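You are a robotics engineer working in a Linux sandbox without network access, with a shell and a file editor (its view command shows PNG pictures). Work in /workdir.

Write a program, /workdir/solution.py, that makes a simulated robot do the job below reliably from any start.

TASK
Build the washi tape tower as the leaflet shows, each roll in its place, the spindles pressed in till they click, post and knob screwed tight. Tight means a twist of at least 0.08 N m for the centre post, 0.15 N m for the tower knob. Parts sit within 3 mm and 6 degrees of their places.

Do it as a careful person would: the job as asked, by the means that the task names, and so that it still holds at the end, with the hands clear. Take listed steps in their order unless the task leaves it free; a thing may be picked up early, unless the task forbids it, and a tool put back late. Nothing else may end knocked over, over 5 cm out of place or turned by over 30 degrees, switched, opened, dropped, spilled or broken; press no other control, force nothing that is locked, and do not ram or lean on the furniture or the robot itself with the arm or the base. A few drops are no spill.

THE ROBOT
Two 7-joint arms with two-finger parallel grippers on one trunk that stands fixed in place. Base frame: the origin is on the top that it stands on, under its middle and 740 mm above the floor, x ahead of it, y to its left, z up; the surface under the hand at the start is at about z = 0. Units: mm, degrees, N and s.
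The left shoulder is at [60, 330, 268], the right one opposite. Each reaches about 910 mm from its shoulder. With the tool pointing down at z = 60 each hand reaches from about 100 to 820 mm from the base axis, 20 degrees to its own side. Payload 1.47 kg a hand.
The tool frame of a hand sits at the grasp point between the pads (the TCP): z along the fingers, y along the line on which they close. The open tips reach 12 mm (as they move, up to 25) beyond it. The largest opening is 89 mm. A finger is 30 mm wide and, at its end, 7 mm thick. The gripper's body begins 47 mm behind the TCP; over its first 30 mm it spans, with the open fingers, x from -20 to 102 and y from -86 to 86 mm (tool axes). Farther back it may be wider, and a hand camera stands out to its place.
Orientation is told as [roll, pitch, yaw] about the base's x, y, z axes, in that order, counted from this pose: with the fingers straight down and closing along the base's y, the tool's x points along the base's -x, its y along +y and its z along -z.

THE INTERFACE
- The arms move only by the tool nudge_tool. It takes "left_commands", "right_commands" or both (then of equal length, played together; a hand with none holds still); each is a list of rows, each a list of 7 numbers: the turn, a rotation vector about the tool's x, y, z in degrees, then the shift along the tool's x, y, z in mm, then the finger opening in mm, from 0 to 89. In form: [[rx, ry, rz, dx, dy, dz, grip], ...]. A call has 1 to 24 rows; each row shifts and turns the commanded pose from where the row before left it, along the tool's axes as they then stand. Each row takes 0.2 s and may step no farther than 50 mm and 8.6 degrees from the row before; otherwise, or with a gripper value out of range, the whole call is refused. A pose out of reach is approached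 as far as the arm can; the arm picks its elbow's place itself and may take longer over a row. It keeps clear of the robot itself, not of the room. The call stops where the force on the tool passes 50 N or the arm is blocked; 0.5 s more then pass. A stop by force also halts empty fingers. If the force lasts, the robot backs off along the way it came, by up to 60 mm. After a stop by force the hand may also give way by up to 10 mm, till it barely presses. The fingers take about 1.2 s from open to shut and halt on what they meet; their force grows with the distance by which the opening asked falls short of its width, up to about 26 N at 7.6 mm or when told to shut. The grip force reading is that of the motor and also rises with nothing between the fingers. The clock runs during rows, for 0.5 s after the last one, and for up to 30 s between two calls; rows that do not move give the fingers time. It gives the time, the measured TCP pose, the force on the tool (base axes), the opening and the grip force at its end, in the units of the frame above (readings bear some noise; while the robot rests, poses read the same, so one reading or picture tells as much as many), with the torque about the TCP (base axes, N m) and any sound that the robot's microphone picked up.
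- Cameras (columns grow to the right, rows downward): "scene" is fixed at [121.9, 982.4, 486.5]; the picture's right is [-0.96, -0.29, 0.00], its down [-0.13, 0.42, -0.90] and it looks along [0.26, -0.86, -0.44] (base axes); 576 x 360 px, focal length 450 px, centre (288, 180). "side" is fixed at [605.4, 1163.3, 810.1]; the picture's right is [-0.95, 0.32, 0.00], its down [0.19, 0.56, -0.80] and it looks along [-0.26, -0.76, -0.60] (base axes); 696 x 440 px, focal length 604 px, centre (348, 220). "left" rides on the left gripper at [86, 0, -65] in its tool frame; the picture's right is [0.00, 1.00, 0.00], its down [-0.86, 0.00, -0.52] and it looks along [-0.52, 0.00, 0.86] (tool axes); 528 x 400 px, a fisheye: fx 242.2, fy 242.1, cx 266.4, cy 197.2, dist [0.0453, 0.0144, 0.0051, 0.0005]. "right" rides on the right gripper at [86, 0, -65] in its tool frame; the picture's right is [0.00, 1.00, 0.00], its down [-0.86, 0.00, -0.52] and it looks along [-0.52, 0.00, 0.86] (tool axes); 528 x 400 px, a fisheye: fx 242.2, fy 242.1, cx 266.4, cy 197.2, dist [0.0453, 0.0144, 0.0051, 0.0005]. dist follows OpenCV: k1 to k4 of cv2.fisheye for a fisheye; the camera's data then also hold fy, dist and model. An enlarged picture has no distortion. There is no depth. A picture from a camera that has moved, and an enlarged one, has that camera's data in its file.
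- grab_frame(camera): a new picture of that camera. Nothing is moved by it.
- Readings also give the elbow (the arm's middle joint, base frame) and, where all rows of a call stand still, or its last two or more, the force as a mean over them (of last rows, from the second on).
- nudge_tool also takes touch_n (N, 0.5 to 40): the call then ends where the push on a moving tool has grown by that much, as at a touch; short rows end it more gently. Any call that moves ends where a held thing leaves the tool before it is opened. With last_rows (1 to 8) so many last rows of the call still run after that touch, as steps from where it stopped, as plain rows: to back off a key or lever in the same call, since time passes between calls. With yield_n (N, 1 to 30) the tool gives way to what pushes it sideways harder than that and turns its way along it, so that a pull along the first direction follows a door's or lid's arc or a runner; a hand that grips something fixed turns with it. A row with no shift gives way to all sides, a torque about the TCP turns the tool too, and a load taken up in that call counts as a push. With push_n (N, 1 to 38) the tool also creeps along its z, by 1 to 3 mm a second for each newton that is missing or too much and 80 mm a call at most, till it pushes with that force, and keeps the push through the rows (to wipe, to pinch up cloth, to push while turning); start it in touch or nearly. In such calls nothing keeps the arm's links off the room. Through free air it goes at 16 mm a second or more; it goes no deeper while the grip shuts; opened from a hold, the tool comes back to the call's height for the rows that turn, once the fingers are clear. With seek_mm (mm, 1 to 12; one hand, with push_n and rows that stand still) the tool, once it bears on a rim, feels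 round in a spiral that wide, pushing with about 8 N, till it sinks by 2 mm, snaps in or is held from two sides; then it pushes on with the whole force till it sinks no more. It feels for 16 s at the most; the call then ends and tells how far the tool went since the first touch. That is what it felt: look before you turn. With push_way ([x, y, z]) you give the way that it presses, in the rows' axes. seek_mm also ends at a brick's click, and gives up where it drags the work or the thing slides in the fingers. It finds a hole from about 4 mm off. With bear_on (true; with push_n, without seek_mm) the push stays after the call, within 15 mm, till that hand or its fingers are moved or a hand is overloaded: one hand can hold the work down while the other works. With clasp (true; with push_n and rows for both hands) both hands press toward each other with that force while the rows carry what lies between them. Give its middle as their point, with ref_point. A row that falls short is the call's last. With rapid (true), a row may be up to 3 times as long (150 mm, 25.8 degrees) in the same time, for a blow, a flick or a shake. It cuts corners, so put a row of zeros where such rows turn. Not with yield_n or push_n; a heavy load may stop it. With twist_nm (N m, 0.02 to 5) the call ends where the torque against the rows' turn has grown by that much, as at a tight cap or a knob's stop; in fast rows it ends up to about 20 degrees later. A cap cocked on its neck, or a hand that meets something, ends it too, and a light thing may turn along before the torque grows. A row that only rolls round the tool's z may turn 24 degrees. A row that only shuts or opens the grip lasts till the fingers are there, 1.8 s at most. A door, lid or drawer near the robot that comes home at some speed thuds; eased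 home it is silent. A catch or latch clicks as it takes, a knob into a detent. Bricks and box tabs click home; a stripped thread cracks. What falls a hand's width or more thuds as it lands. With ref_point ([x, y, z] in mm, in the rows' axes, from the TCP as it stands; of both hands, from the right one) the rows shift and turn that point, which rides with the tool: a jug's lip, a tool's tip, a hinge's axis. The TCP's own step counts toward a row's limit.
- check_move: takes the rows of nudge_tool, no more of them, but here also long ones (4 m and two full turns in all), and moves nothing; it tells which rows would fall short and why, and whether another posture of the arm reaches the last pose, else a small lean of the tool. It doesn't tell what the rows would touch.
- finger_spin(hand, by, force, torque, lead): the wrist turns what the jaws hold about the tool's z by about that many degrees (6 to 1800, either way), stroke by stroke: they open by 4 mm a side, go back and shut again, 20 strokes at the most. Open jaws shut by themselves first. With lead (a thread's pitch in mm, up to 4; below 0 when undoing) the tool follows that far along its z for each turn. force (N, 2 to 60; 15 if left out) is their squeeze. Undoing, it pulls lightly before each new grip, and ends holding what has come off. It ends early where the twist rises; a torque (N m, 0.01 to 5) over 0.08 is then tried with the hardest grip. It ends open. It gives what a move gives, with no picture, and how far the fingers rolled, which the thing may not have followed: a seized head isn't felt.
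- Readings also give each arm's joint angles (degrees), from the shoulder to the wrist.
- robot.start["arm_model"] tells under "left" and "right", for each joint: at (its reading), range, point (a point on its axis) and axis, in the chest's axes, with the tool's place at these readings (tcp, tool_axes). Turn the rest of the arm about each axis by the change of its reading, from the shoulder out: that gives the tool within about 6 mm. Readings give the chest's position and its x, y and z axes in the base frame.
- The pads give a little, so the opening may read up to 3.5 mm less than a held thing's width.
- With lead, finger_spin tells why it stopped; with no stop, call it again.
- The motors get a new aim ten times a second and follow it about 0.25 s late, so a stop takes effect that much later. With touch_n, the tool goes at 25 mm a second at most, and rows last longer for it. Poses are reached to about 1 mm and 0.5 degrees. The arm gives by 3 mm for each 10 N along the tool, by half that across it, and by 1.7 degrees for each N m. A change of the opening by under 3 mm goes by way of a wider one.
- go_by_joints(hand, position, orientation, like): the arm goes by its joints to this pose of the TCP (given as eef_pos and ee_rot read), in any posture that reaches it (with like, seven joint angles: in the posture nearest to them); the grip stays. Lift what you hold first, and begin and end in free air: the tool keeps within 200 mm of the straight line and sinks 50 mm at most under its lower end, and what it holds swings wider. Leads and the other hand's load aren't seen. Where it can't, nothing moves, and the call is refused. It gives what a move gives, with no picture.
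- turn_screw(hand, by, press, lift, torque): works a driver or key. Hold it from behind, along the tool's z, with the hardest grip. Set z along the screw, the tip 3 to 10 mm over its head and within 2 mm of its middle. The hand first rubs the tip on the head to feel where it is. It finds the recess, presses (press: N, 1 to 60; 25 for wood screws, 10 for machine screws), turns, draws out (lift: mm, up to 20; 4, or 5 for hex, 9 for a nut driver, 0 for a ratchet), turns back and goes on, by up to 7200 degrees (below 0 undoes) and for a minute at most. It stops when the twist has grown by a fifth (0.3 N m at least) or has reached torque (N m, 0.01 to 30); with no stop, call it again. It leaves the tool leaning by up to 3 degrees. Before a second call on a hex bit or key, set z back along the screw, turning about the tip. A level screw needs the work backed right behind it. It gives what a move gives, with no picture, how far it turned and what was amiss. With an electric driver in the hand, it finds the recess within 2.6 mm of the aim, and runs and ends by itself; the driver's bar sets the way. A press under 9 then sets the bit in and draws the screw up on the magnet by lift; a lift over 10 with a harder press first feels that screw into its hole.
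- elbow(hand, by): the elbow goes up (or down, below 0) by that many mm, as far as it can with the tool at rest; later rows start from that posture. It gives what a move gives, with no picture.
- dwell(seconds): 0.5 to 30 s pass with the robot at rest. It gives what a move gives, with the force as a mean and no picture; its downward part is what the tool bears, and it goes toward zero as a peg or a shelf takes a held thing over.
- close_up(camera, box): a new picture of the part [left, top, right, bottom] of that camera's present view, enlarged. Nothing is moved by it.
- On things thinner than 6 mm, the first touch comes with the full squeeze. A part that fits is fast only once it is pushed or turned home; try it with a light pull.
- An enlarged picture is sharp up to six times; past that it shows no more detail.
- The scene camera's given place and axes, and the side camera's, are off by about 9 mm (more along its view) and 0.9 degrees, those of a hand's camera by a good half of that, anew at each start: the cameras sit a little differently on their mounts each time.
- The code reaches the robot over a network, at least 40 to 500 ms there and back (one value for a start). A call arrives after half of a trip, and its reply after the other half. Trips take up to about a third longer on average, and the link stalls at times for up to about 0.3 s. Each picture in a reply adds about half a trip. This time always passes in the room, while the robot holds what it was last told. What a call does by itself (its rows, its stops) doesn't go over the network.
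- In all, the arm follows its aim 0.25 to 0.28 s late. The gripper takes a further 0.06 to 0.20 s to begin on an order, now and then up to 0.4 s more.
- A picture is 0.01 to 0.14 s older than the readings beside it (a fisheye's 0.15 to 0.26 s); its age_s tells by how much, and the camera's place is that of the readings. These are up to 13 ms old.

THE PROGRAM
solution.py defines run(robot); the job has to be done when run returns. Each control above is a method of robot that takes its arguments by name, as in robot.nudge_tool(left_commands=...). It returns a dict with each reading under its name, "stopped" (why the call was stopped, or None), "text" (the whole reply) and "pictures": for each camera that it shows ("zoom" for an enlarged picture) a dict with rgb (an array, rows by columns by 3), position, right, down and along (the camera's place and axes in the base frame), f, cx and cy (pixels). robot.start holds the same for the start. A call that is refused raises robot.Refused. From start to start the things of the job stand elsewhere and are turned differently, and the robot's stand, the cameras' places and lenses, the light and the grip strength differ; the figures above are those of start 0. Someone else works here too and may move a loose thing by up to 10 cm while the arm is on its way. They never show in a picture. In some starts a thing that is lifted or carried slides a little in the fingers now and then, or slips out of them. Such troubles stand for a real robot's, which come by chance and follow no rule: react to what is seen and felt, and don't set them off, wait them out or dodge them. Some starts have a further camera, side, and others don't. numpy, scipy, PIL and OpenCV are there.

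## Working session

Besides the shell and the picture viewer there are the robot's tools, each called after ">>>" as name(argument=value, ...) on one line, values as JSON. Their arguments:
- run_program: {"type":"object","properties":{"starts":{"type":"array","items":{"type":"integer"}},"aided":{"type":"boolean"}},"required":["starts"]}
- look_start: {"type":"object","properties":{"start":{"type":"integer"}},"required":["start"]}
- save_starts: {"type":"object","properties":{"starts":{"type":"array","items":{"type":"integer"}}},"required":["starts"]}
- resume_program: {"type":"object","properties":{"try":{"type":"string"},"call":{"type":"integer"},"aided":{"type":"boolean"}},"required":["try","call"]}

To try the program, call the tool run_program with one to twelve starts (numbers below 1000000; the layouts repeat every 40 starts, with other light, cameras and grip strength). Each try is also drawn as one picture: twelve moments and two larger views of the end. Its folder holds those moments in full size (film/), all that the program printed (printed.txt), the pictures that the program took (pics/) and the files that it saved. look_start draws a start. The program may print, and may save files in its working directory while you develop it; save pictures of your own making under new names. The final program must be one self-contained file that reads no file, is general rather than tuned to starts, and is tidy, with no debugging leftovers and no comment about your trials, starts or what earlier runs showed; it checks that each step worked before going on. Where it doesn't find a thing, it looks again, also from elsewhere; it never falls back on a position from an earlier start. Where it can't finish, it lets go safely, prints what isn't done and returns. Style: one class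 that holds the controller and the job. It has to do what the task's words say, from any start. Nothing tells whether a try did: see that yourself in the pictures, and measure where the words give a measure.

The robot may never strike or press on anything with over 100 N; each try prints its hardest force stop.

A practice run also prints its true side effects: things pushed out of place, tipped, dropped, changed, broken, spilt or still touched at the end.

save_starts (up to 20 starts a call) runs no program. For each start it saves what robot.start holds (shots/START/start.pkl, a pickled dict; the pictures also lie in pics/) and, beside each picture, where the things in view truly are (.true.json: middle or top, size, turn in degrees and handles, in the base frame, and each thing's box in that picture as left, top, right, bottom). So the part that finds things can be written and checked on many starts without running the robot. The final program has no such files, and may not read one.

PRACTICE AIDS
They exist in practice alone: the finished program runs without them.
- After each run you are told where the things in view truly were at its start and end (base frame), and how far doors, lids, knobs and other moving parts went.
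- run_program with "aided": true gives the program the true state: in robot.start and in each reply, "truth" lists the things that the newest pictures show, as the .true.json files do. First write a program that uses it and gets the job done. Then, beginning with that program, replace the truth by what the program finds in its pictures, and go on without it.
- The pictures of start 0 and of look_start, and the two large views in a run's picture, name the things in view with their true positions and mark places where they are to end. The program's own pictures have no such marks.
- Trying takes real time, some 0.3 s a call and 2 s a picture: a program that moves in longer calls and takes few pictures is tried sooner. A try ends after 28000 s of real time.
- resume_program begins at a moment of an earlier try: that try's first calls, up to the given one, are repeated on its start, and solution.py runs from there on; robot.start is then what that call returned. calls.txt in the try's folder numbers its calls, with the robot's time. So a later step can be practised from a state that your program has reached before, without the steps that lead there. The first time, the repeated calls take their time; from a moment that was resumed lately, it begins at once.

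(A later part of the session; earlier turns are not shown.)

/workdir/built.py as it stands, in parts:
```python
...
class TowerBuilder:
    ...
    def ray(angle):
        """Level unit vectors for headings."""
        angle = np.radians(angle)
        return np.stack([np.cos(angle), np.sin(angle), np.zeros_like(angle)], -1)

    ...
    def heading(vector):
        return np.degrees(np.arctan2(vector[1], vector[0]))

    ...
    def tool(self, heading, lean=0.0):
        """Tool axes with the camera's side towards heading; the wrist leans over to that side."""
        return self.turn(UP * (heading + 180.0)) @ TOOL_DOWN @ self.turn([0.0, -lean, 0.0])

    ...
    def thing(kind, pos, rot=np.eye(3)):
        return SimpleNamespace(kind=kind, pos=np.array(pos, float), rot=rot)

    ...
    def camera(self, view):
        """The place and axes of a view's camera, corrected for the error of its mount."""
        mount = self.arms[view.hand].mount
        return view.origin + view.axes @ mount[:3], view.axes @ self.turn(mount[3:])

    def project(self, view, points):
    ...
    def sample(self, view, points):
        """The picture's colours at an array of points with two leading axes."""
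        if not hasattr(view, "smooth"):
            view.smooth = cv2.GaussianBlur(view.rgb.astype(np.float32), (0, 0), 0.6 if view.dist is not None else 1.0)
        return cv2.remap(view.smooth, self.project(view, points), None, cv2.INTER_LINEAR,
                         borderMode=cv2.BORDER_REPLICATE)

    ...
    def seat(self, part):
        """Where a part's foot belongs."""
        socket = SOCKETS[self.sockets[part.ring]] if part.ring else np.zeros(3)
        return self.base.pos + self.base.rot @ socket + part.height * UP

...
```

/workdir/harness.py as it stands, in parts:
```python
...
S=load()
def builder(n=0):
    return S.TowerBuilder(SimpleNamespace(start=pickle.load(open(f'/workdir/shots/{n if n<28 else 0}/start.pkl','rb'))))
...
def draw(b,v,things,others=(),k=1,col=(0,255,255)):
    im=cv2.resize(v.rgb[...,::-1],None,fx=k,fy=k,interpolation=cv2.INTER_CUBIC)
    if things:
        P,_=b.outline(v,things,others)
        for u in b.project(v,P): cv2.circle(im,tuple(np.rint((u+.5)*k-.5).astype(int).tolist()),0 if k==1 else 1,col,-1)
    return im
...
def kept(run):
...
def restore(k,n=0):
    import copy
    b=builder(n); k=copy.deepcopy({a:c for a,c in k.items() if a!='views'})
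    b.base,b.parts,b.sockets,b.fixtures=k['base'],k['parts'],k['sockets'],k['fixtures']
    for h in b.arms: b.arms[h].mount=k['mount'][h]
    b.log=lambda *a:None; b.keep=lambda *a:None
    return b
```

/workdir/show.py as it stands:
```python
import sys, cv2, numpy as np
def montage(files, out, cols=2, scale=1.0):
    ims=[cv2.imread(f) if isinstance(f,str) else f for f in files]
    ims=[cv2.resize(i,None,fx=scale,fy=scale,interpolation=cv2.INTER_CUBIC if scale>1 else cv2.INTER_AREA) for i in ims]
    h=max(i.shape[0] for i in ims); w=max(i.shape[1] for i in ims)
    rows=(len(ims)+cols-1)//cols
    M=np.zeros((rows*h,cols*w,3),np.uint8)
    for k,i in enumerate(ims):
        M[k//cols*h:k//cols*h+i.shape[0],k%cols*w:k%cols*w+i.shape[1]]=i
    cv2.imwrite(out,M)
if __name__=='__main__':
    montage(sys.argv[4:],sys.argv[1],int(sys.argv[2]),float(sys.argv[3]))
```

```bash
cd /workdir && grep -v "^[0-9]*      " runs/020_start8/log.txt | cut -c1-200 | awk 'NR>20' | head -150; cat runs/020_start8/printed.txt | head -40
```

```text
156 pick centre post [337.70 -201.19 0.03] [-2.12 3.47 0.03] q 0.448
166 gripped 15.800 28.000 [0.46 0.00 57.70]
172   tower [294.68 -41.07 -0.11] [-0.35 0.44 -0.11] 0 89.870 q 0.680
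184 seated [-0.19 1.65 6.80] False False
197   tower [295.05 -42.06 -0.07] [0.36 -0.99 0.04] 0 89.833 q 0.634
197 inspect centre post [-0.01 -0.51 3.99] q 0.599
205 gripped 15.800 28.000 [0.70 -0.00 61.38]
222 stroke 0 279.944 False aim 0.000 [295.00 -42.90 75.70] 76.300 [-0.15 0.34 3.70] 0.020 False False
248 stroke 1 280.007 False aim 0.000 [294.00 -43.50 75.20] 75.522 [-0.32 3.45 4.01] 0.030 False False
277 stroke 2 280.017 False aim 0.000 [292.20 -42.00 74.40] 74.745 [-2.08 4.69 4.78] 0.050 False False
303 stroke 3 279.995 False aim 0.000 [291.20 -42.30 73.90] 73.967 [0.20 -0.54 4.00] -0.030 False False
330 stroke 4 280.024 False aim 0.000 [289.30 -43.10 72.40] 73.189 [-1.82 -1.72 2.37] 0.050 False False
346 stroke 5 25.301 True aim 0.140 [287.20 -43.10 72.10] 72.411 [-0.98 0.14 1.49] -0.090 False False
359 stroke 6 21.958 False aim 0.130 [287.20 -43.80 71.80] 72.341 [-2.38 0.24 7.69] 0.140 False False
365 stroke 7 21.957 False aim 0.120 [288.70 -43.30 71.20] 72.280 [-2.18 0.84 6.29] 0.060 False False
374 stroke 8 21.963 False aim 0.110 [288.50 -43.10 70.70] 72.219 [0.12 1.84 4.89] 0.160 False False
382 stroke 9 21.973 False aim 0.000 [288.80 -42.60 69.80] 72.158 [-0.58 3.04 5.79] 0.100 False False
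393 stroke 10 167.086 False aim 0.000 [285.90 -44.30 68.30] 72.097 [-1.88 -0.16 5.09] 0.120 False False
414 stroke 11 2.096 True aim 0.140 [286.60 -44.10 71.80] 71.633 [-0.43 0.38 0.19] 0.070 False False
423 stroke 12 9.752 True aim 0.140 [286.90 -45.40 71.70] 71.627 [-0.43 -0.52 0.09] -0.010 False False
432 stroke 13 14.274 True aim 0.140 [287.00 -47.00 71.50] 71.600 [-0.23 -0.62 0.19] -0.010 False False
437   tower [284.91 -47.88 0.41] [-2.09 -0.88 0.41] 28 58.709 q 0.314
437 TROUBLE centre post the base is not where it was seen [286.90 -47.60 159.20] 26.400 False False
452 base [285.46 -48.07 0.26] 0.488 0.720 [0.29 0.71 -0.27]
452   tower [285.56 -48.07 -0.04] [0.11 -0.01 -0.04] 0 47.970 q 0.707
452 inspect centre post [0.02 0.20 0.26] q 0.565
465   tower [284.92 -47.41 0.08] [-0.64 0.67 0.12] 0 47.993 q 0.646
465 inspect centre post [-0.22 0.33 -0.02] q 0.566
473 gripped 15.500 28.000 [1.52 0.00 57.41]
480 UNDO post 0.060 0.211 True -0.010
485 UNDO post 0.080 0.371 True 0.010
489 UNDO post 0.100 0.410 True 0.060
496 UNDO post 0.120 3.846 True -0.020
508 UNDO post 0.140 9.997 False -0.070
525   tower [284.10 -48.22 0.04] [0.40 -0.32 0.04] 0 47.849 q 0.649
525 inspect centre post [0.00 -0.32 0.20] q 0.579
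532 gripped 15.700 28.000 [-0.10 0.00 57.75]
536 stroke 0 0.701 True aim 0.140 [284.40 -48.00 72.80] 72.800 [-1.35 0.60 1.00] -0.040 False False
543 stroke 1 1.969 True aim 0.140 [284.50 -48.00 72.70] 72.798 [0.05 0.10 1.10] -0.050 False False
547 stroke 2 0.441 True aim 0.140 [284.50 -48.20 72.60] 72.793 [-0.45 -0.30 -0.30] -0.020 False False
554   tower [284.28 -47.83 -0.03] [-0.22 0.37 -0.03] 0 49.526 q 0.651
554 inspect centre post [-0.04 -0.35 0.30] q 0.651
561 plan spindle in the brown ring right lean 0.000 heading 30.000 17.166
591 calibrated right 0.753 [284.72 -48.26 0.00] [-3.42 0.29 2.74 0.05 -0.13 -0.34]
601 pick spindle in the brown ring [245.73 -198.48 -0.06] [1.42 -1.53 -0.06] q 0.546
609 gripped 25.500 27.600 [0.05 0.00 69.90]
616   tower [285.09 -48.42 0.05] [0.38 -0.16 0.05] 0 49.536 q 0.707
626   tower [285.23 -48.49 -0.11] [0.14 -0.07 -0.16] 0 49.507 q 0.649
626 contact [0.37 1.12 8.79] 9.000
634   tower [285.45 -48.36 0.16] [0.22 0.14 0.27] 0 49.564 q 0.653
634 contact [-0.55 0.24 7.61] 9.000
652 HEARD nudge_tool snap
659 seated [-0.67 0.08 -0.09] True False
664   tower [284.84 -47.54 -0.11] [-0.60 0.82 -0.27] 0 49.471 q 0.676
664 inspect spindle in the brown ring [0.05 -0.14 -0.17] q 0.488
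669 plan spindle in the green ring left lean 0.000 heading -45.000 19.252
677 pick spindle in the green ring [203.02 145.90 -0.03] [0.34 0.26 -0.03] q 0.450
686 gripped 26.200 27.300 [-1.53 -0.00 69.29]
693   tower [283.61 -46.51 0.18] [-1.23 1.03 0.30] 0 49.504 q 0.626
707   tower [283.55 -46.56 0.04] [-0.06 -0.05 -0.14] 0 49.477 q 0.618
707 contact [-0.14 -0.44 7.95] 9.000
724 HEARD nudge_tool snap
727 seated [0.22 0.11 -0.06] True False
732   tower [284.03 -47.10 0.31] [0.48 -0.53 0.27] 0 49.659 q 0.600
732 inspect spindle in the green ring [-0.09 0.14 0.12] q 0.413
738 plan spindle in the red ring right lean 0.000 heading -15.000 21.877
743 pick spindle in the red ring [417.13 -400.69 -0.05] [-0.01 -0.70 -0.05] q 0.512
751 gripped 25.500 28.000 [0.53 -0.00 70.60]
761   tower [285.04 -48.57 -0.13] [1.01 -1.47 -0.44] 0 49.639 q 0.666
782 HEARD nudge_tool snap
787 seated [-1.34 -0.23 0.22] True False
791   tower [284.47 -48.59 -0.14] [-0.57 -0.02 -0.01] 0 50.077 q 0.642
791 inspect spindle in the red ring [-0.15 -0.07 -0.40] q 0.597
791 plan plate right lean 15.000 heading -44.917 21.235
800 pick plate [235.36 -355.81 0.19] [0.03 -1.39 0.19] q 0.741
808 gripped 30.300 27.800 [-21.96 -0.00 36.48]
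815   tower [284.34 -48.36 -0.11] [-0.13 0.22 0.03] 0 50.027 q 0.664
844 HEARD nudge_tool pop
852 seated [-0.57 -0.10 -0.40] False True
870   tower [283.36 -47.82 0.01] [-0.99 0.54 0.12] 0 50.117 q 0.577
875 touch [310.50 -16.20 114.40] [-0.25 0.18 1.26]
891   tower [283.78 -47.16 0.25] [0.43 0.66 0.24] 0 50.060 q 0.590
896 HEARD nudge_tool snap
898 touch [297.20 -87.10 114.10] [-0.30 0.13 0.37]
900 touch [297.30 -87.30 114.10] [0.09 0.18 0.50]
903 touch [297.30 -87.40 114.10] [-0.12 0.30 0.18]
905 touch [297.30 -87.50 114.10] [-0.22 0.16 0.43]
917   tower [284.25 -47.87 -0.01] [0.47 -0.70 -0.26] 0 50.128 q 0.610
922 touch [244.80 -41.10 114.10] [-0.04 0.38 0.98]
925 touch [244.80 -41.10 114.10] [-0.04 0.33 0.70]
928 touch [244.80 -41.20 114.10] [0.01 0.30 0.85]
930 touch [244.80 -41.30 114.10] [-0.27 -0.20 0.76]
939   tower [284.19 -47.91 -0.08] [-0.06 -0.04 -0.06] 0 50.164 q 0.624
939 inspect plate [0.84 -0.08 0.03] q 0.674
946 plan knob right lean 0.000 heading -0.000 21.986
952 pick knob [456.15 -334.44 0.02] [-0.56 -1.40 0.02] q 0.588
961 gripped 27.600 27.400 [-0.62 -0.00 35.50]
968   tower [284.74 -48.84 -0.08] [0.55 -0.94 -0.00] 0 50.142 q 0.663
971 TRIAL 0 [0.00 0.00 0.00] tool x 49.900 in hand [-0.50 0.91 35.50]
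992 RESULT 0 [0.74 -0.41 5.79] tool frame [0.15 0.84 -5.78] [-0.19 -0.73 0.54]
998   tower [285.76 -48.27 0.01] [1.02 0.57 0.09] 0 50.787 q 0.637
1001 TRIAL 1 [1.20 0.00 0.00] tool x 50.400 in hand [-0.62 0.47 35.49]
1033 RESULT 1 [0.52 -1.35 6.60] tool frame [-0.71 1.21 -6.61] [-0.87 -0.77 -0.06]
1039   tower [286.77 -48.52 0.02] [1.01 -0.25 0.01] 0 50.948 q 0.639
1042 TRIAL 2 [-0.60 1.00 0.00] tool x 50.800 in hand [-0.68 0.65 35.48]
1071 RESULT 2 [-0.15 0.33 6.80] tool frame [0.18 -0.33 -6.79] [-0.92 -0.75 0.05]
1077   tower [286.81 -47.26 0.05] [0.04 1.26 0.03] 0 50.925 q 0.641
1082 TRIAL 3 [-0.60 -1.00 0.00] tool x 50.800 in hand [-0.69 0.64 35.47]
1096 RESULT 3 [-0.57 -1.08 6.57] tool frame [-1.17 0.24 -6.58] [0.62 1.12 0.19]
1102   tower [286.86 -46.77 0.07] [0.05 0.48 0.02] 0 50.934 q 0.645
1105 TRIAL 4 [0.00 0.00 0.00] tool x 50.800 in hand [-1.21 0.62 35.47]
1130 SEEK []
1144 RESULT 4 [-2.96 -1.83 4.95] tool frame [-3.21 -1.10 -5.02] [-0.82 -1.65 0.74]
1151   tower [283.84 -47.84 0.07] [-3.02 -1.07 -0.00] 0 54.323 q 0.655
1153 TRIAL 5 [1.20 0.00 0.00] tool x 50.900 in hand [-2.52 0.89 35.45]
1179 SEEK ['stopped in row 3 (right hand): it sank and bears again, or is held from two sides; the commanded pose is now the measured one']
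1193 RESULT 5 [-2.96 -2.46 4.38] tool frame [-3.75 -0.74 -4.39] [-2.07 -1.26 0.56]
1200   tower [284.86 -45.54 -0.03] [1.01 2.30 -0.10] 28 62.681 q 0.313
1200 TROUBLE knob the base is not where it was seen [284.70 -46.50 155.00] 27.200 False False
1214 base [419.01 167.34 0.03] 0.199 0.158 [0.22 0.41 0.24]
1224 base [243.60 182.87 -0.23] 0.253 0.207 [0.19 0.13 0.17]
1234 base [141.47 61.31 -0.02] 0.254 0.231 [0.19 -0.59 0.18]
1244 base [246.84 189.23 0.10] 0.269 0.218 [0.13 -0.14 0.16]
1258 base [420.25 171.57 0.01] 0.218 0.190 [0.21 0.19 0.39]
1267 base [145.40 66.30 0.16] 0.259 0.142 [0.17 0.23 0.21]
1281 base [424.67 155.68 0.06] 0.202 0.198 [-0.21 0.08 0.32]
1293 base [142.10 63.23 -0.11] 0.203 0.248 [0.18 0.01 0.17]
1310 base [319.98 190.66 0.17] 0.250 0.341 [0.23 0.18 0.19]
1321 base [313.95 248.80 -0.21] 0.178 0.177 [0.22 0.24 0.24]
1331 base [426.50 159.84 -0.15] 0.206 0.247 [0.13 0.18 0.19]
1331 TROUBLE knob the base is not to be seen [400.40 -100.40 320.20] 27.200 False False
1346 base [423.79 165.81 -0.09] 0.199 0.201 [0.16 0.44 0.26]
1357 base [242.95 183.53 -0.13] 0.251 0.200 [0.21 0.17 0.16]
1368 base [140.68 59.55 0.06] 0.258 0.225 [0.18 -0.30 0.17]
1379 base [246.69 188.94 0.11] 0.261 0.217 [0.13 -0.03 0.17]
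1395 base [420.49 167.13 0.06] 0.226 0.187 [0.21 0.18 0.23]
1407 base [146.63 66.09 0.20] 0.244 0.161 [0.16 0.21 0.21]
1424 base [417.25 163.61 -0.13] 0.203 0.213 [0.15 0.03 0.22]
1436 base [136.96 68.44 0.15] 0.195 0.259 [0.19 -0.07 0.16]
1453 base [328.03 237.02 -0.12] 0.251 0.293 [0.20 0.19 0.21]
1466 base [309.32 248.51 -0.15] 0.181 0.165 [0.23 0.25 0.22]
1478 base [426.48 159.59 -0.11] 0.210 0.247 [0.06 0.19 0.19]
1478 TROUBLE knob the base is not to be seen [400.20 -99.50 321.20] 27.200 False False
1493 base [141.55 121.56 -0.12] 0.190 0.218 [0.29 -0.02 0.22]
1505 base [243.87 182.65 -0.18] 0.248 0.204 [0.19 0.14 0.17]
1516 base [137.56 68.37 0.14] 0.253 0.222 [0.20 0.11 0.16]
1526 base [244.12 191.87 -0.07] 0.272 0.223 [0.21 -0.24 0.18]
1540 base [421.37 171.12 -0.00] 0.220 0.210 [0.21 0.19 0.36]
1550 base [146.26 66.52 0.22] 0.253 0.156 [0.17 0.20 0.20]
1566 base [417.63 158.95 0.30] 0.214 0.186 [-0.18 0.16 0.21]
centre post: the base is not where it was seen
knob: the base is not where it was seen
knob: the base is not to be seen
knob: the base is not to be seen
knob: the base is not to be seen
knob: the base is not to be seen
knob: the base is not to be seen
knob: the base is not to be seen
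knob: the base is not to be seen
knob: the base is not to be seen
Traceback (most recent call last):
  File "solution.py", line 1614, in run
    builder.persist(builder.fit, part)
    ~~~~~~~~~~~~~~~^^^^^^^^^^^^^^^^^^^
  File "solution.py", line 1483, in persist
    raise LookupError(f"the step with the {part.name} keeps failing")
LookupError: the step with the knob keeps failing
```

```bash
cd /workdir && for r in 020_start1 020_start3 020_start5; do echo == $r; grep -n -B7 -A2 "HEARD.*pop" runs/$r/log.txt | cut -c1-170 | head -120; done
```

```text
== 020_start1
210-578 plan green roll left lean 0.000 heading 60.000 21.814
211-584 pick green roll [411.68 815.30 -0.06] [0.09 -0.12 -0.06] q 0.517
212-591 gripped 41.600 23.600 [0.27 0.00 27.90]
213-598      try [-0.57 0.44 -0.04] [0.04 -0.21 0.00] 0.509
214-598      try [0.55 0.36 -0.97] [0.07 0.62 -0.00] 0.560
215-598      try [0.58 0.36 -1.00] [0.07 0.64 -0.00] 0.559
216-598   tower [302.49 382.22 0.33] [-0.18 -0.03 0.17] 0 84.945 q 0.668
217:604 HEARD nudge_tool pop
218-605 touch [341.20 355.00 106.20] [-0.23 0.22 0.10]
219-608 seated [-0.23 -1.10 1.71] False True
--
245-672 touch [264.60 366.90 113.60] [0.05 0.28 0.36]
246-672      press [264.60 366.90 113.60] [0.05 0.28 0.36]
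247-673      press [264.90 366.90 113.60] [-1.99 0.36 5.38]
248-673      press [264.90 366.90 113.60] [-1.99 0.36 5.38]
249-674      press [265.00 367.10 113.40] [-4.01 0.19 8.52]
250-674      press [265.00 367.10 113.40] [-4.01 0.19 8.52]
251-676      press [265.00 367.00 113.40] [-3.28 1.57 12.14]
252:677 HEARD nudge_tool pop
253-678   tower [302.60 382.49 0.18] [-0.31 0.08 -0.18] 0 85.020 q 0.609
254-678 inspect green roll [0.62 -2.18 -0.32] q 0.543
--
275-744 plan teal roll left lean 0.000 heading 60.000 21.574
276-750 pick teal roll [317.66 600.65 -0.07] [-0.25 -0.60 -0.07] q 0.499
277-758 gripped 42.000 23.400 [-0.33 -0.00 27.70]
278-764      try [-0.24 0.27 -0.03] [0.08 0.16 0.00] 0.576
279-764      try [0.26 0.25 -0.43] [0.07 0.62 -0.00] 0.586
280-764      try [0.26 0.25 -0.44] [0.07 0.63 -0.00] 0.590
281-764   tower [302.78 382.42 0.22] [0.07 0.19 -0.15] 0 84.992 q 0.636
282:772 HEARD nudge_tool pop
283-773 touch [342.10 355.10 57.80] [-0.09 0.50 0.10]
284-774 seated [1.33 -0.99 -0.09] False True
--
289-794 touch [308.30 423.80 113.30] [-0.54 -0.31 0.49]
290-794      press [308.30 423.80 113.30] [-0.54 -0.31 0.49]
291-796      press [308.60 423.90 113.20] [-2.21 -0.81 5.33]
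292-796      press [308.60 423.90 113.20] [-2.21 -0.81 5.33]
293-797      press [308.50 424.20 113.20] [-2.28 -2.32 7.28]
294-797      press [308.50 424.20 113.20] [-2.28 -2.32 7.28]
295-798      press [308.60 424.00 113.20] [-3.34 -1.82 11.77]
296:799 HEARD nudge_tool pop
297-805   tower [303.02 382.21 0.30] [0.08 0.23 0.37] 0 84.980 q 0.620
298-809 HEARD nudge_tool snap
--
327-881 plan orange roll left lean 15.000 heading -30.000 21.995
328-889 pick orange roll [321.39 179.88 0.03] [0.67 -0.83 0.03] q 0.480
329-896 gripped 42.100 23.900 [6.19 -0.00 30.54]
330-902      try [0.07 0.10 0.01] [-0.03 0.50 -0.00] 0.560
331-902      try [-0.34 0.07 0.58] [0.00 0.64 -0.00] 0.564
332-902      try [-0.33 0.06 0.54] [-0.00 0.60 -0.00] 0.563
333-902   tower [302.88 382.39 0.06] [0.03 -0.04 -0.19] 0 84.966 q 0.600
334:910 HEARD nudge_tool pop
335-910 seated [-1.95 0.26 1.51] False True
336-919   tower [303.05 382.08 0.12] [0.17 -0.31 0.06] 0 84.924 q 0.586
--
338-924 HEARD nudge_tool snap
339-926 touch [306.70 424.10 113.40] [-0.64 -0.56 0.85]
340-928 touch [307.00 424.20 113.40] [-0.53 -0.24 0.82]
341-930 touch [307.10 424.30 113.40] [-0.21 -0.44 0.77]
342-930      press [307.10 424.30 113.40] [-0.21 -0.44 0.77]
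343-931      press [307.40 424.40 113.40] [-2.49 -1.08 5.76]
344-938   tower [302.82 382.26 0.43] [-0.24 0.18 0.30] 0 84.912 q 0.622
345:942 HEARD nudge_tool pop
346-943 touch [337.50 358.40 113.20] [0.14 -0.21 0.70]
347-944 HEARD nudge_tool snap
--
361-966 plan black roll left lean 0.000 heading 75.000 21.059
362-970 pick black roll [239.30 511.01 -0.03] [-0.95 0.35 -0.03] q 0.571
363-978 gripped 41.700 23.500 [0.20 0.00 26.50]
364-983      try [-0.89 -0.63 -0.03] [0.00 -0.03 -0.00] 0.550
365-983      try [-0.25 -0.58 -0.57] [0.03 0.59 0.00] 0.559
366-983      try [-0.23 -0.55 -0.57] [0.05 0.66 -0.00] 0.558
367-983   tower [303.78 382.42 0.38] [0.97 -0.08 0.15] 0 85.395 q 0.649
368:989 HEARD nudge_tool pop
369-990 touch [307.80 428.80 86.60] [0.27 0.29 0.50]
370-992 seated [-0.36 0.38 0.65] False True
--
385-1029      press [337.70 360.30 113.30] [-0.15 0.10 0.88]
386-1030      press [337.90 360.30 113.30] [-0.52 -0.03 3.16]
387-1032      press [338.00 360.30 113.30] [-1.84 -0.05 5.58]
388-1032      press [338.00 360.30 113.30] [-1.84 -0.05 5.58]
389-1033      press [338.00 360.40 113.30] [-1.52 -1.48 7.34]
390-1033      press [338.00 360.40 113.30] [-1.52 -1.48 7.34]
391-1034      press [338.30 360.40 113.30] [-2.99 -2.16 12.13]
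392:1035 HEARD nudge_tool pop
393-1040   tower [303.27 382.54 0.27] [0.23 0.14 -0.16] 0 84.966 q 0.596
394-1044 touch [266.10 364.40 113.40] [-0.40 -0.11 0.38]
--
417-1086 plan yellow roll left lean 15.000 heading 90.000 21.979
418-1094 pick yellow roll [56.18 610.58 0.02] [0.27 -0.09 0.02] q 0.424
419-1102 gripped 42.000 23.900 [5.35 -0.00 30.45]
420-1109      try [-0.68 -0.03 -0.00] [-0.02 0.38 -0.00] 0.562
421-1109      try [-0.61 -0.05 0.07] [-0.03 0.84 -0.00] 0.564
422-1109      try [-0.58 -0.06 0.02] [-0.02 0.81 -0.00] 0.561
423-1109   tower [303.18 382.45 0.19] [0.39 -0.11 -0.10] 0 84.917 q 0.592
424:1114 HEARD nudge_tool pop
425-1115 touch [265.00 365.80 108.80] [0.26 0.08 0.01]
426-1117 seated [-0.80 0.98 -0.22] False True
--
432-1136      press [307.50 423.50 113.50] [-0.21 -0.30 0.38]
433-1137      press [307.80 423.60 113.50] [-0.78 -0.47 2.79]
434-1138      press [307.90 423.60 113.50] [-2.37 -1.09 5.75]
435-1138      press [307.90 423.60 113.50] [-2.37 -1.09 5.75]
436-1140      press [307.90 423.50 113.40] [-2.69 0.54 7.69]
437-1140      press [307.90 423.50 113.40] [-2.69 0.54 7.69]
438-1141      press [307.90 423.60 113.40] [-3.01 -1.24 11.61]
439:1142 HEARD nudge_tool pop
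440-1148   tower [303.32 382.41 0.26] [-0.17 0.13 0.03] 0 84.911 q 0.601
441-1152 HEARD nudge_tool snap
--
572-1550      press [296.90 382.40 128.00] [-0.15 -0.43 0.43]
573-1552      press [296.90 382.40 128.00] [-1.18 -0.60 2.86]
574-1553      press [297.00 382.40 128.00] [-2.58 -0.62 5.52]
575-1564 stroke 7 226.642 True aim 0.210 [297.40 381.80 127.60] 127.755 [-0.79 0.41 1.40] -0.080 False False
576-1564      press [297.40 381.80 127.60] [-0.79 0.41 1.40]
577-1565      press [297.50 381.90 127.50] [-2.49 -0.58 5.48]
578-1567      press [297.60 381.90 127.50] [-4.06 -0.82 7.69]
579:1576 HEARD nudge_tool pop, pop
580-1576 stroke 8 20.330 True aim 0.210 [298.10 382.10 127.20] 127.125 [0.21 1.21 0.20] -0.090 False True
581-1576      press [298.10 382.10 127.20] [0.21 1.21 0.20]
== 020_start3
222-764       [-0.39 0.14 12.64] [0.03 -0.15 0.44]
223-766       [-0.39 -0.06 11.84] [0.04 -0.09 0.16]
224-767       [-0.39 0.24 9.54] [-0.07 0.07 0.19]
225-769       [-0.39 -0.06 8.54] [-0.03 -0.02 0.01]
226-771       [-0.29 0.14 7.44] [0.11 -0.07 0.17]
227-772       [0.01 -0.16 4.74] [-1.71 0.45 -0.02]
228-774       [-0.35 -0.21 3.19] [-1.28 0.51 1.07]
229:776 HEARD nudge_tool pop, pop
230-776       [0.20 -0.37 2.44] [-2.33 -0.03 1.11]
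231-777       [-0.04 0.64 0.29] [-1.80 0.09 0.16]
== 020_start5
```

```bash
cd /workdir && grep -n "def screw" -A48 parts_v2/70_job.py; ls runs/017_start2; grep -n "stroke\|tight" runs/017_start2/log.txt | tail -22 | cut -c1-170
```

```text
295:    def screw(self, part):
296-        """Screws a part down, stroke by stroke, till the twist that the task asks for is felt."""
297-        torque, load = TIGHT[part.kind]
298-        tare, hand, snug = self.reach_for(part, 140.0), part.hand, False
299-        for stroke in range(16):
300-            if snug:
301-                for step in range(10):
302-                    self.press(hand, tare, load)
303-                    self.spin(hand, 9.0, spin=3.0, rest=3)
304-                    twist = self.twist(hand, 5)
305-                    self.log("   tighten", twist, self.force(hand) - tare, self.pose(hand)[0], self.heard)
306-                    if step > 0 and twist < 0.4 * torque:
307-                        break
308-                    part.fast |= twist > torque + 0.02
309-                snug = False
310-            else:
311-                self.press(hand, tare, load)
312-                snug = bool(self.spin(hand, 280.0, rest=0, twist_nm=0.055))
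313-            self.log("stroke", stroke, self.pose(hand)[0], self.force(hand) - tare, self.wrist_angles(hand, *self.pose(hand))[1], snug, self.heard)
314-            self.follow(hand, [(self.pose(hand)[0], self.arms[hand].aim[1])], rest=0)
315-            self.base.pos = self.at_height(self.pose(hand)[0], 0.0)
316-            if part.fast:
317-                return
318-            self.set_grip(hand, part.width + 9.0)
319-            self.spin(hand, self.wrist_angles(hand, *self.arms[hand].aim)[1] - 140.0, rest=3)
320-            tare = self.force(hand)
321-            self.set_grip(hand, 0.0)
322-            if not self.holds(part):
323-                raise RuntimeError("it is not in the fingers")
324-        raise RuntimeError("it does not get tight")
325-
326-    def fasten(self, part):
327-        if part.kind == "spindle":
328-            tare, self.heard = self.reach_for(part, 0.0), ""
329-            self.click(part, tare)
330-            self.press(part.hand, tare, 0.0)
331-        else:
332-            self.screw(part)
333-        self.release(part)
334-
335-    def inspect(self, part):
336-        """Finds a part on the tower in a new picture."""
337-        view = self.zoom(self.hand, self.frame() + [part])
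338-        self.measure_tower(view)
339-        seen = self.thing(part.kind, self.seat(part) + (0.0 if part.fast else 3.0) * UP, self.base.rot)
340-        play = 1.2 if "roll" in part.kind else 0.3
341-        seen.quality = self.match([view], [seen], [play, play, 2, 0, 0, 0], self.things(but=[part]))
342-        self.keep("inspect", [view], [seen] + self.frame())
343-        self.log("inspect", part.name, seen.pos - self.seat(part), "q", seen.quality)
calls.txt
film
film.png
kept.pkl
log.txt
pics
printed.txt
solution.py
states.pkl
451:1323    tighten 0.066 [-0.86 -0.94 5.90] [422.80 422.20 122.40] pop
453:1331    tighten 0.100 [0.11 -0.48 3.90] [422.40 422.30 122.30] pop
456:1341    tighten 0.096 [-0.91 -0.33 5.99] [423.20 423.20 121.70] pop
458:1349    tighten 0.088 [-1.55 -0.49 4.28] [423.00 423.20 121.30] pop
461:1358    tighten 0.102 [-0.47 -0.97 5.60] [422.80 423.40 121.00] pop
463:1367    tighten 0.102 [-1.71 -0.08 4.20] [423.40 422.90 120.40] pop
466:1376    tighten 0.086 [-0.31 0.10 5.57] [422.90 423.00 119.40] pop
468:1384    tighten 0.108 [-2.09 0.32 6.57] [423.00 423.20 119.20] pop
470:1392    tighten 0.102 [-0.13 0.74 5.90] [422.50 422.30 119.00] pop
471:1392 stroke 8 [422.50 422.30 119.00] [-0.13 0.74 5.90] 50.262 False pop
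475:1403 stroke 9 [423.30 423.30 118.80] [-0.66 -1.79 -0.45] 138.903 True pop
480:1422    tighten 0.110 [-1.19 0.10 4.23] [423.60 424.00 118.60] pop
483:1431    tighten 0.088 [-0.23 0.76 5.59] [424.30 423.70 118.00] pop
485:1439    tighten 0.084 [-0.61 -0.63 6.46] [424.10 423.70 117.60] pop
487:1447    tighten 0.108 [0.34 -0.38 3.50] [423.60 423.20 117.10] pop
490:1457    tighten 0.112 [0.71 -0.65 4.04] [423.30 423.80 116.80] pop
493:1466    tighten 0.086 [-1.19 -1.61 6.50] [423.40 423.60 115.80] pop
495:1474    tighten 0.136 [-0.22 -0.42 5.55] [423.50 424.00 115.40] pop
497:1482    tighten 0.220 [-2.66 -1.90 8.24] [423.90 423.60 115.20] pop
499:1490    tighten 0.160 [-0.54 -2.16 6.06] [423.40 423.00 115.10] pop
501:1498    tighten 0.248 [-2.30 -1.34 8.95] [423.10 423.20 115.10] pop
502:1498 stroke 10 [423.10 423.20 115.10] [-2.30 -1.34 8.95] 50.306 False pop
```

```bash
cd /workdir && grep "HEARD\|seated\|TROUBLE\|stroke\|inspect" runs/020_start1/log.txt | cut -c1-130 | sed -n 14,175p
```

```text
446 inspect spindle in the brown ring [-0.00 -0.11 0.05] q 0.476
483 HEARD nudge_tool snap
488 seated [-0.40 -0.33 -0.19] True False
492 inspect spindle in the green ring [-0.12 0.07 -0.28] q 0.512
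538 HEARD nudge_tool snap
540 seated [0.02 -0.35 -0.16] True False
543 inspect spindle in the red ring [-0.19 -0.08 -0.50] q 0.535
574 seated [-0.74 -0.80 0.53] False False
578 inspect brown roll [-0.88 -0.78 -1.06] q 0.570
604 HEARD nudge_tool pop
608 seated [-0.23 -1.10 1.71] False True
646 HEARD nudge_tool snap
677 HEARD nudge_tool pop
678 inspect green roll [0.62 -2.18 -0.32] q 0.543
709 seated [-1.35 -0.42 0.57] False False
713 inspect red roll [-1.70 -0.69 -0.98] q 0.582
740 seated [0.73 0.59 1.86] False False
744 inspect cream roll [0.00 0.50 0.35] q 0.507
772 HEARD nudge_tool pop
774 seated [1.33 -0.99 -0.09] False True
799 HEARD nudge_tool pop
809 HEARD nudge_tool snap
828 HEARD nudge_tool snap
835 inspect teal roll [1.44 -1.30 -0.47] q 0.632
910 HEARD nudge_tool pop
910 seated [-1.95 0.26 1.51] False True
924 HEARD nudge_tool snap
942 HEARD nudge_tool pop
944 HEARD nudge_tool snap
960 HEARD nudge_tool snap
966 inspect orange roll [-1.99 0.30 -0.22] q 0.504
989 HEARD nudge_tool pop
992 seated [-0.36 0.38 0.65] False True
1000 HEARD nudge_tool snap
1035 HEARD nudge_tool pop
1058 inspect black roll [-0.27 1.81 -2.01] q 0.775
1083 seated [-0.33 -0.35 -0.10] False False
1086 inspect blue roll [-0.68 -0.02 -1.46] q 0.590
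1114 HEARD nudge_tool pop
1117 seated [-0.80 0.98 -0.22] False True
1142 HEARD nudge_tool pop
1152 HEARD nudge_tool snap
1170 HEARD nudge_tool snap
1182 inspect yellow roll [-0.48 1.14 -0.62] q 0.490
1208 seated [0.24 -0.48 -0.05] False False
1212 inspect purple roll [-0.64 0.05 -0.86] q 0.504
1238 seated [0.25 -0.44 0.64] False False
1242 inspect pink roll [0.36 -0.34 -0.41] q 0.490
1294 seated [-1.26 0.73 0.12] False False
1297 inspect plate [-0.60 0.27 0.39] q 0.735
1352 seated [-0.88 -0.25 5.87] False False
1361 inspect knob [0.31 0.14 7.17] q 0.553
1384 stroke 0 280.066 False aim 0.000 [303.30 381.80 132.30] 133.200 [-1.17 -2.81 1.65] 0.020 False False
1410 stroke 1 280.007 False aim 0.000 [302.40 381.80 131.50] 132.422 [-0.33 1.02 2.28] 0.050 False False
1435 stroke 2 280.002 False aim 0.000 [301.70 381.50 130.20] 131.644 [0.23 -0.29 3.73] 0.000 False False
1461 stroke 3 280.036 False aim 0.000 [301.00 382.30 130.80] 130.866 [-1.43 1.97 5.25] 0.000 False False
1488 stroke 4 280.105 False aim 0.000 [299.30 382.20 129.10] 130.089 [-0.33 0.37 2.74] -0.010 False False
1513 stroke 5 279.970 False aim 0.000 [299.20 382.60 128.30] 129.311 [3.17 -1.36 2.14] 0.040 False False
1540 stroke 6 280.030 False aim 0.000 [298.10 382.30 126.50] 128.533 [1.88 -0.19 2.37] 0.020 False False
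1564 stroke 7 226.642 True aim 0.210 [297.40 381.80 127.60] 127.755 [-0.79 0.41 1.40] -0.080 False False
1576 HEARD nudge_tool pop, pop
1576 stroke 8 20.330 True aim 0.210 [298.10 382.10 127.20] 127.125 [0.21 1.21 0.20] -0.090 False True
1580 stroke 9 1.343 True aim 0.210 [298.30 382.20 127.20] 127.069 [-0.29 -0.29 0.40] -0.080 False True
1583 TROUBLE knob the base is not where it was seen [299.60 381.30 176.10] 37.700 False True
1672 inspect knob [0.06 0.03 1.54] q 0.597
1710 HEARD nudge_tool snap
1729 HEARD nudge_tool snap
1734 HEARD nudge_tool pop
1736 HEARD nudge_tool snap
1747 HEARD nudge_tool snap
1764 inspect knob [0.02 -0.13 2.18] q 0.530
1782 stroke 0 213.337 True aim 0.210 [299.10 382.60 127.90] 128.700 [0.00 -0.41 0.52] -0.050 True False
1792 stroke 1 15.569 True aim 0.210 [299.10 382.80 127.90] 128.107 [-0.30 0.49 0.92] 0.060 True False
1796 HEARD nudge_tool pop, pop
1796 stroke 2 1.392 True aim 0.210 [299.20 382.80 127.90] 128.064 [0.40 -1.11 0.42] -0.070 True True
1799 inspect knob [0.20 0.16 1.32] q 0.552
1799 TROUBLE knob a spindle is not clicked in [299.60 382.60 178.60] 37.600 True True
1805 inspect knob [0.08 0.07 1.65] q 0.584
1820 HEARD nudge_tool pop
1853 HEARD nudge_tool snap
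1865 HEARD nudge_tool snap
1885 HEARD nudge_tool snap
1903 inspect knob [0.06 -0.13 2.30] q 0.539
1924 stroke 0 222.719 True aim 0.210 [299.20 383.60 126.70] 127.500 [0.05 -0.17 0.33] -0.100 True False
1936 stroke 1 22.033 False aim 0.200 [299.90 383.60 125.40] 126.881 [-2.55 -0.57 5.03] 0.160 True False
1943 HEARD nudge_tool pop, pop, pop
1943 stroke 2 12.310 True aim 0.200 [300.10 383.70 124.80] 126.820 [-0.35 -0.07 -0.67] -0.080 True True
1964 stroke 3 7.489 True aim 0.200 [300.70 383.90 125.70] 126.786 [-0.53 -0.39 0.29] 0.010 True True
1967 inspect knob [0.08 -0.07 1.53] q 0.543
1967 TROUBLE knob a spindle is not clicked in [299.60 385.00 175.00] 37.300 True True
1980 inspect knob [0.02 0.01 1.85] q 0.595
2016 HEARD nudge_tool snap
2047 HEARD nudge_tool snap
2055 HEARD nudge_tool snap
2073 inspect knob [-0.00 -0.17 2.32] q 0.521
2092 stroke 0 211.143 True aim 0.210 [300.50 384.00 127.50] 128.200 [0.20 -0.12 0.90] -0.110 True False
2102 HEARD nudge_tool pop, pop, pop
2102 stroke 1 17.980 True aim 0.210 [300.70 383.90 127.40] 127.613 [0.10 0.58 1.20] -0.100 True True
2106 stroke 2 1.440 True aim 0.210 [300.90 384.20 127.30] 127.564 [0.40 1.48 0.00] -0.020 True True
2111 inspect knob [0.18 0.16 1.54] q 0.559
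2111 TROUBLE knob a spindle is not clicked in [301.60 384.70 177.50] 37.400 True True
2116 inspect knob [0.06 0.01 1.79] q 0.604
2149 HEARD nudge_tool snap
2180 HEARD nudge_tool snap
2189 HEARD nudge_tool snap
2207 inspect knob [0.02 -0.13 2.29] q 0.536
2226 stroke 0 215.061 True aim 0.210 [299.80 386.60 127.80] 128.600 [0.63 -0.06 1.15] -0.050 True False
2236 stroke 1 16.724 True aim 0.210 [299.90 386.60 127.80] 128.003 [-0.17 -0.16 0.15] -0.080 True False
2240 HEARD nudge_tool pop, pop
2240 stroke 2 0.417 True aim 0.210 [300.00 386.70 127.80] 127.956 [-0.47 0.14 0.65] -0.020 True True
2243 inspect knob [0.12 0.24 1.45] q 0.548
2243 TROUBLE knob a spindle is not clicked in [300.20 386.10 176.30] 37.500 True True
2248 inspect knob [0.10 0.10 1.48] q 0.585
2262 HEARD nudge_tool pop
2293 HEARD nudge_tool snap
2303 HEARD nudge_tool snap
2305 HEARD nudge_tool pop
2314 HEARD nudge_tool snap
2323 HEARD nudge_tool snap
2341 inspect knob [0.09 -0.14 2.24] q 0.525
2362 stroke 0 221.415 True aim 0.210 [300.10 386.90 127.40] 128.300 [-0.52 -0.36 1.08] -0.050 True False
2373 HEARD nudge_tool pop, pop
2373 stroke 1 21.993 False aim 0.200 [300.20 387.10 126.90] 127.685 [-2.22 0.84 5.88] 0.130 True True
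2383 HEARD nudge_tool pop
2383 stroke 2 21.936 False aim 0.190 [300.20 386.80 125.70] 127.624 [1.78 0.44 3.98] 0.160 True True
2402 stroke 3 1.793 True aim 0.190 [300.80 387.00 127.60] 127.563 [0.53 -0.42 -0.15] 0.020 True True
2406 stroke 4 2.058 True aim 0.190 [301.10 386.90 127.30] 127.558 [-0.57 1.38 0.25] -0.040 True True
2409 inspect knob [0.13 0.02 1.86] q 0.521
2409 TROUBLE knob a spindle is not clicked in [300.50 387.10 178.30] 37.700 True True
2420 inspect knob [0.19 0.02 1.60] q 0.609
2455 HEARD nudge_tool snap
2459 HEARD nudge_tool pop
2462 HEARD nudge_tool snap
2480 HEARD nudge_tool snap
2494 HEARD nudge_tool snap
2512 inspect knob [0.04 -0.13 2.25] q 0.526
2531 stroke 0 207.319 True aim 0.210 [300.30 387.90 127.60] 128.800 [1.46 0.86 0.66] -0.060 True False
2534 HEARD nudge_tool pop
2544 HEARD nudge_tool pop, pop
2544 stroke 1 22.037 False aim 0.200 [300.50 387.70 127.30] 128.224 [-1.24 1.96 8.46] 0.150 True True
2551 stroke 2 22.038 False aim 0.190 [300.80 388.10 126.70] 128.163 [-0.34 -2.54 4.76] 0.180 True True
2570 stroke 3 2.155 True aim 0.190 [301.70 389.10 127.80] 128.102 [0.45 -0.72 0.67] 0.030 True True
2576 stroke 4 1.408 True aim 0.190 [301.70 389.00 127.70] 128.096 [-0.35 0.88 1.47] -0.070 True True
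2580 inspect knob [0.15 0.02 1.58] q 0.510
2580 TROUBLE knob a spindle is not clicked in [301.20 389.40 178.00] 37.400 True True
2595 inspect knob [0.20 0.06 1.57] q 0.619
2610 HEARD nudge_tool snap
2626 TROUBLE knob the base is not where it was seen [318.70 426.60 160.40] 0.000 True True
2655 HEARD nudge_tool pop
2665 HEARD nudge_tool snap
2675 HEARD nudge_tool snap
2698 HEARD nudge_tool snap
2720 inspect knob [0.01 0.11 2.24] q 0.503
2735 stroke 0 128.897 True aim 0.210 [301.50 388.30 128.00] 128.400 [0.31 0.69 0.62] -0.030 True False
2745 HEARD nudge_tool pop, pop, pop
2745 stroke 1 14.864 True aim 0.210 [301.80 388.30 127.90] 128.042 [-0.59 0.89 1.22] -0.070 True True
2752 HEARD nudge_tool snap
2752 stroke 2 6.943 True aim 0.210 [302.40 388.90 127.50] 128.001 [0.31 0.39 -0.18] 0.020 True True
2755 inspect knob [-0.34 -0.17 0.98] q 0.529
2755 TROUBLE knob a spindle is not clicked in [302.40 389.60 177.00] 37.600 True True
```

```bash
cd /workdir && cat > t10.py <<'E'
from harness import *
K=kept('020_start1')
ins=[k for k in K if k['tag']=='inspect' and k['things'][0].kind=='knob']
pre=[k for k in K if k['tag']=='present' and k['things'][0].kind=='knob']
print(len(ins),len(pre))
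tiles=[]
for k in [ins[1],ins[3],pre[0]]:
    b=restore(k); v=k['views'][0]; kn=k['things'][0]
    if k['tag']=='inspect': kn=b.thing('knob',b.seat(b.parts[-1]),b.base.rot)
    u=b.project(v,kn.pos+14*S.UP); print(k['time'],v.rgb.shape,u,v.tool[0])
    r=75
    for things in ([],[kn]):
        im=v.rgb.astype(np.float32); im=(255*(im/255)**0.55).astype(np.uint8)
        vv=SimpleNamespace(**vars(v)); vv.rgb=im
        im=draw(b,vv,things,k=3)
        x,y=int(u[0]*3),int(u[1]*3)
        im=cv2.copyMakeBorder(im,300,300,300,300,0)
        tiles.append(im[y+300-3*r:y+300+3*r,x+300-3*r:x+300+3*r])
cv2.imwrite('v/a.png',np.vstack([np.hstack(tiles[0::2]),np.hstack(tiles[1::2])]))
E
python3 t10.py
```

```text
22 1
1671.7 (528, 528, 3) [265.12405 389.07355] [297.8 380.  181.9]
1799.3 (528, 528, 3) [258.512   400.89548] [299.6 382.6 178.6]
1320.9 (528, 528, 3) [260.79684 398.2566 ] [302.2 383.4 155.8]
```

View /workdir/v/a.png

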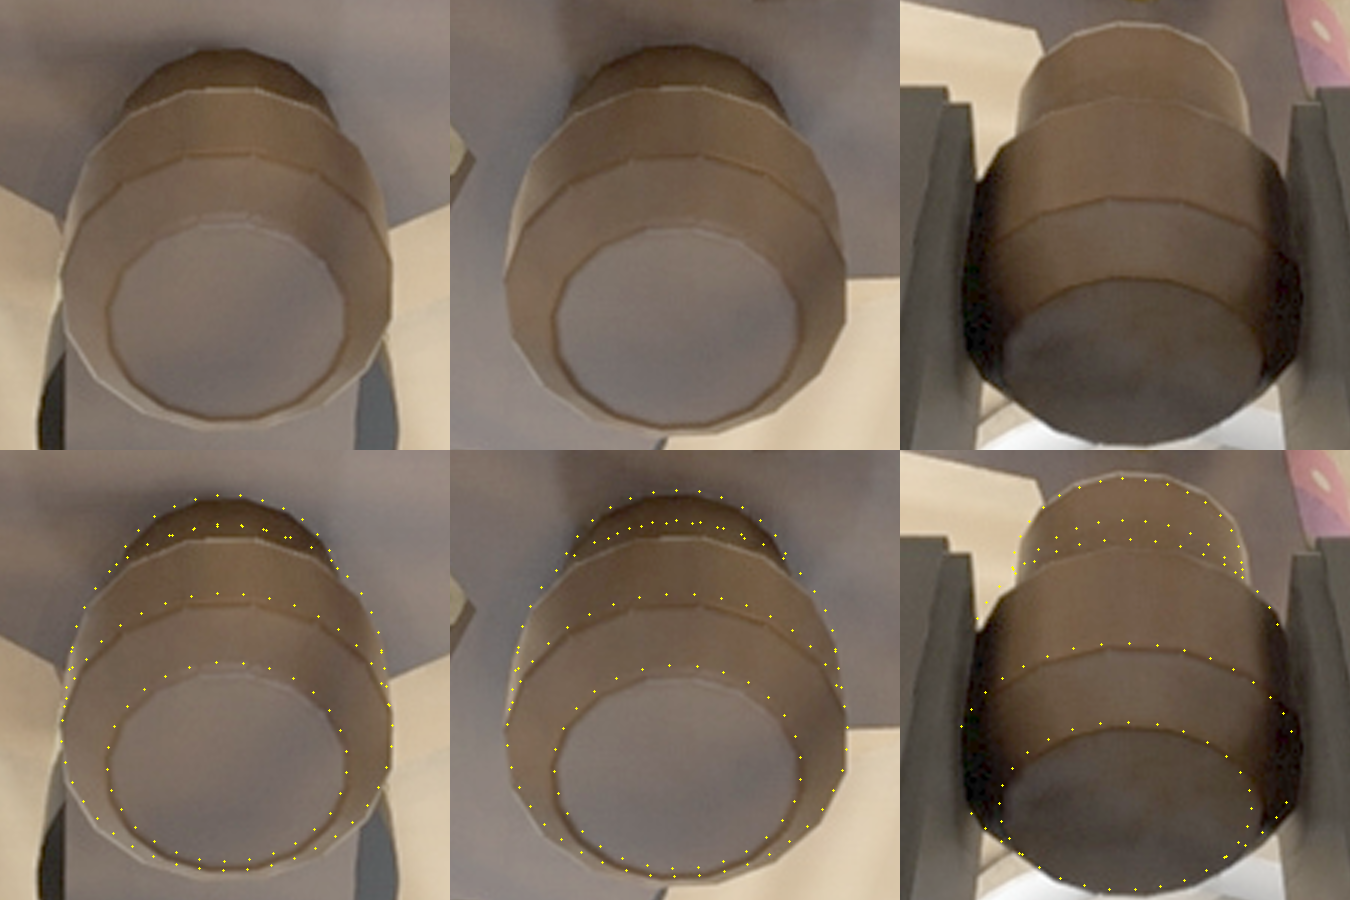

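```bash
cd /workdir && cat > t11.py <<'E'
from harness import *
data=[]
for run,sel in (('020_start1',lambda ks:[ks[i] for i in (1,3,6,9,12)]),('017_start0',lambda ks:ks[-1:]),('017_start3',lambda ks:ks[-1:]),('017_start4',lambda ks:ks[-1:]),('017_start2',lambda ks:ks[-1:])):
    K=kept(run)
    ins=[k for k in K if k['tag']=='inspect' and k['things'][0].kind=='knob']
    for k in sel(ins):
        b=builder(0); b.log=lambda *a:None
        for h in b.arms: b.arms[h].mount=k['mount'][h]
        base=k['things'][1]
        data.append((run,b,k['views'][0],base.pos+90*S.UP,k['things'][0].pos-base.pos))
for run,b,v,foot,d in data:
    eye=b.camera(v)[0]; out=[]
    for r0,z0,half in ((11,0,1),(13.8,14,1),(13.8,25,0),(9.8,29,0)):
        best=(0,)
        for r in np.arange(r0-.8,r0+.81,.1):
            for z in np.arange(z0-2.5,z0+2.51,.1):
                ang=b.heading(eye-foot)+(np.linspace(-70,70,40) if half else np.linspace(-180,180,80))
                P=foot+r*b.ray(ang)+z*S.UP; T=b.ray(ang+90); A=np.cross(P-eye,T); A/=np.linalg.norm(A,axis=1,keepdims=True)
                c=b.sample(v,np.stack([P-.25*A,P+.25*A],1)); ch=np.linalg.norm(c[:,0]-c[:,1],axis=1)/(c.mean((1,2))+25)
                best=max(best,((ch/(ch+.12)).mean(),r,z))
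        out.append('%.2f r%.1f z%.1f'%best)
    print(run,d.round(1),out)
E
python3 t11.py
```

```text
020_start1 [ 0.1  0.  91.5] ['0.77 r10.7 z0.0', '0.71 r13.8 z13.8', '0.61 r13.6 z26.1', '0.64 r9.8 z29.7']
020_start1 [ 0.2  0.2 91.3] ['0.72 r10.9 z0.6', '0.66 r13.0 z12.3', '0.66 r13.4 z25.6', '0.69 r9.3 z29.1']
020_start1 [ 0.1 -0.1 91.5] ['0.76 r10.8 z0.5', '0.68 r13.7 z13.9', '0.65 r13.6 z25.9', '0.52 r9.6 z29.9']
020_start1 [ 0.2  0.2 91.5] ['0.70 r11.0 z1.0', '0.65 r13.7 z14.0', '0.67 r13.4 z25.9', '0.69 r9.3 z29.3']
020_start1 [ 0.1  0.2 91.5] ['0.72 r10.9 z0.9', '0.68 r13.2 z13.0', '0.68 r13.4 z26.0', '0.70 r9.3 z29.4']
017_start0 [ 0.   0.2 89.4] ['0.55 r11.8 z-2.5', '0.74 r13.9 z14.2', '0.63 r13.8 z24.4', '0.73 r9.5 z28.2']
017_start3 [ 0.1  0.3 90.1] ['0.59 r11.8 z-2.5', '0.75 r13.8 z15.8', '0.63 r14.2 z22.7', '0.73 r9.4 z30.0']
017_start4 [-0.4 -0.  90.6] ['0.58 r10.7 z2.5', '0.70 r13.6 z13.2', '0.75 r13.8 z24.7', '0.71 r9.4 z28.9']
017_start2 [-0.6  0.3 90.6] ['0.52 r11.6 z0.6', '0.65 r13.2 z11.5', '0.58 r13.8 z23.5', '0.56 r9.8 z28.5']
```

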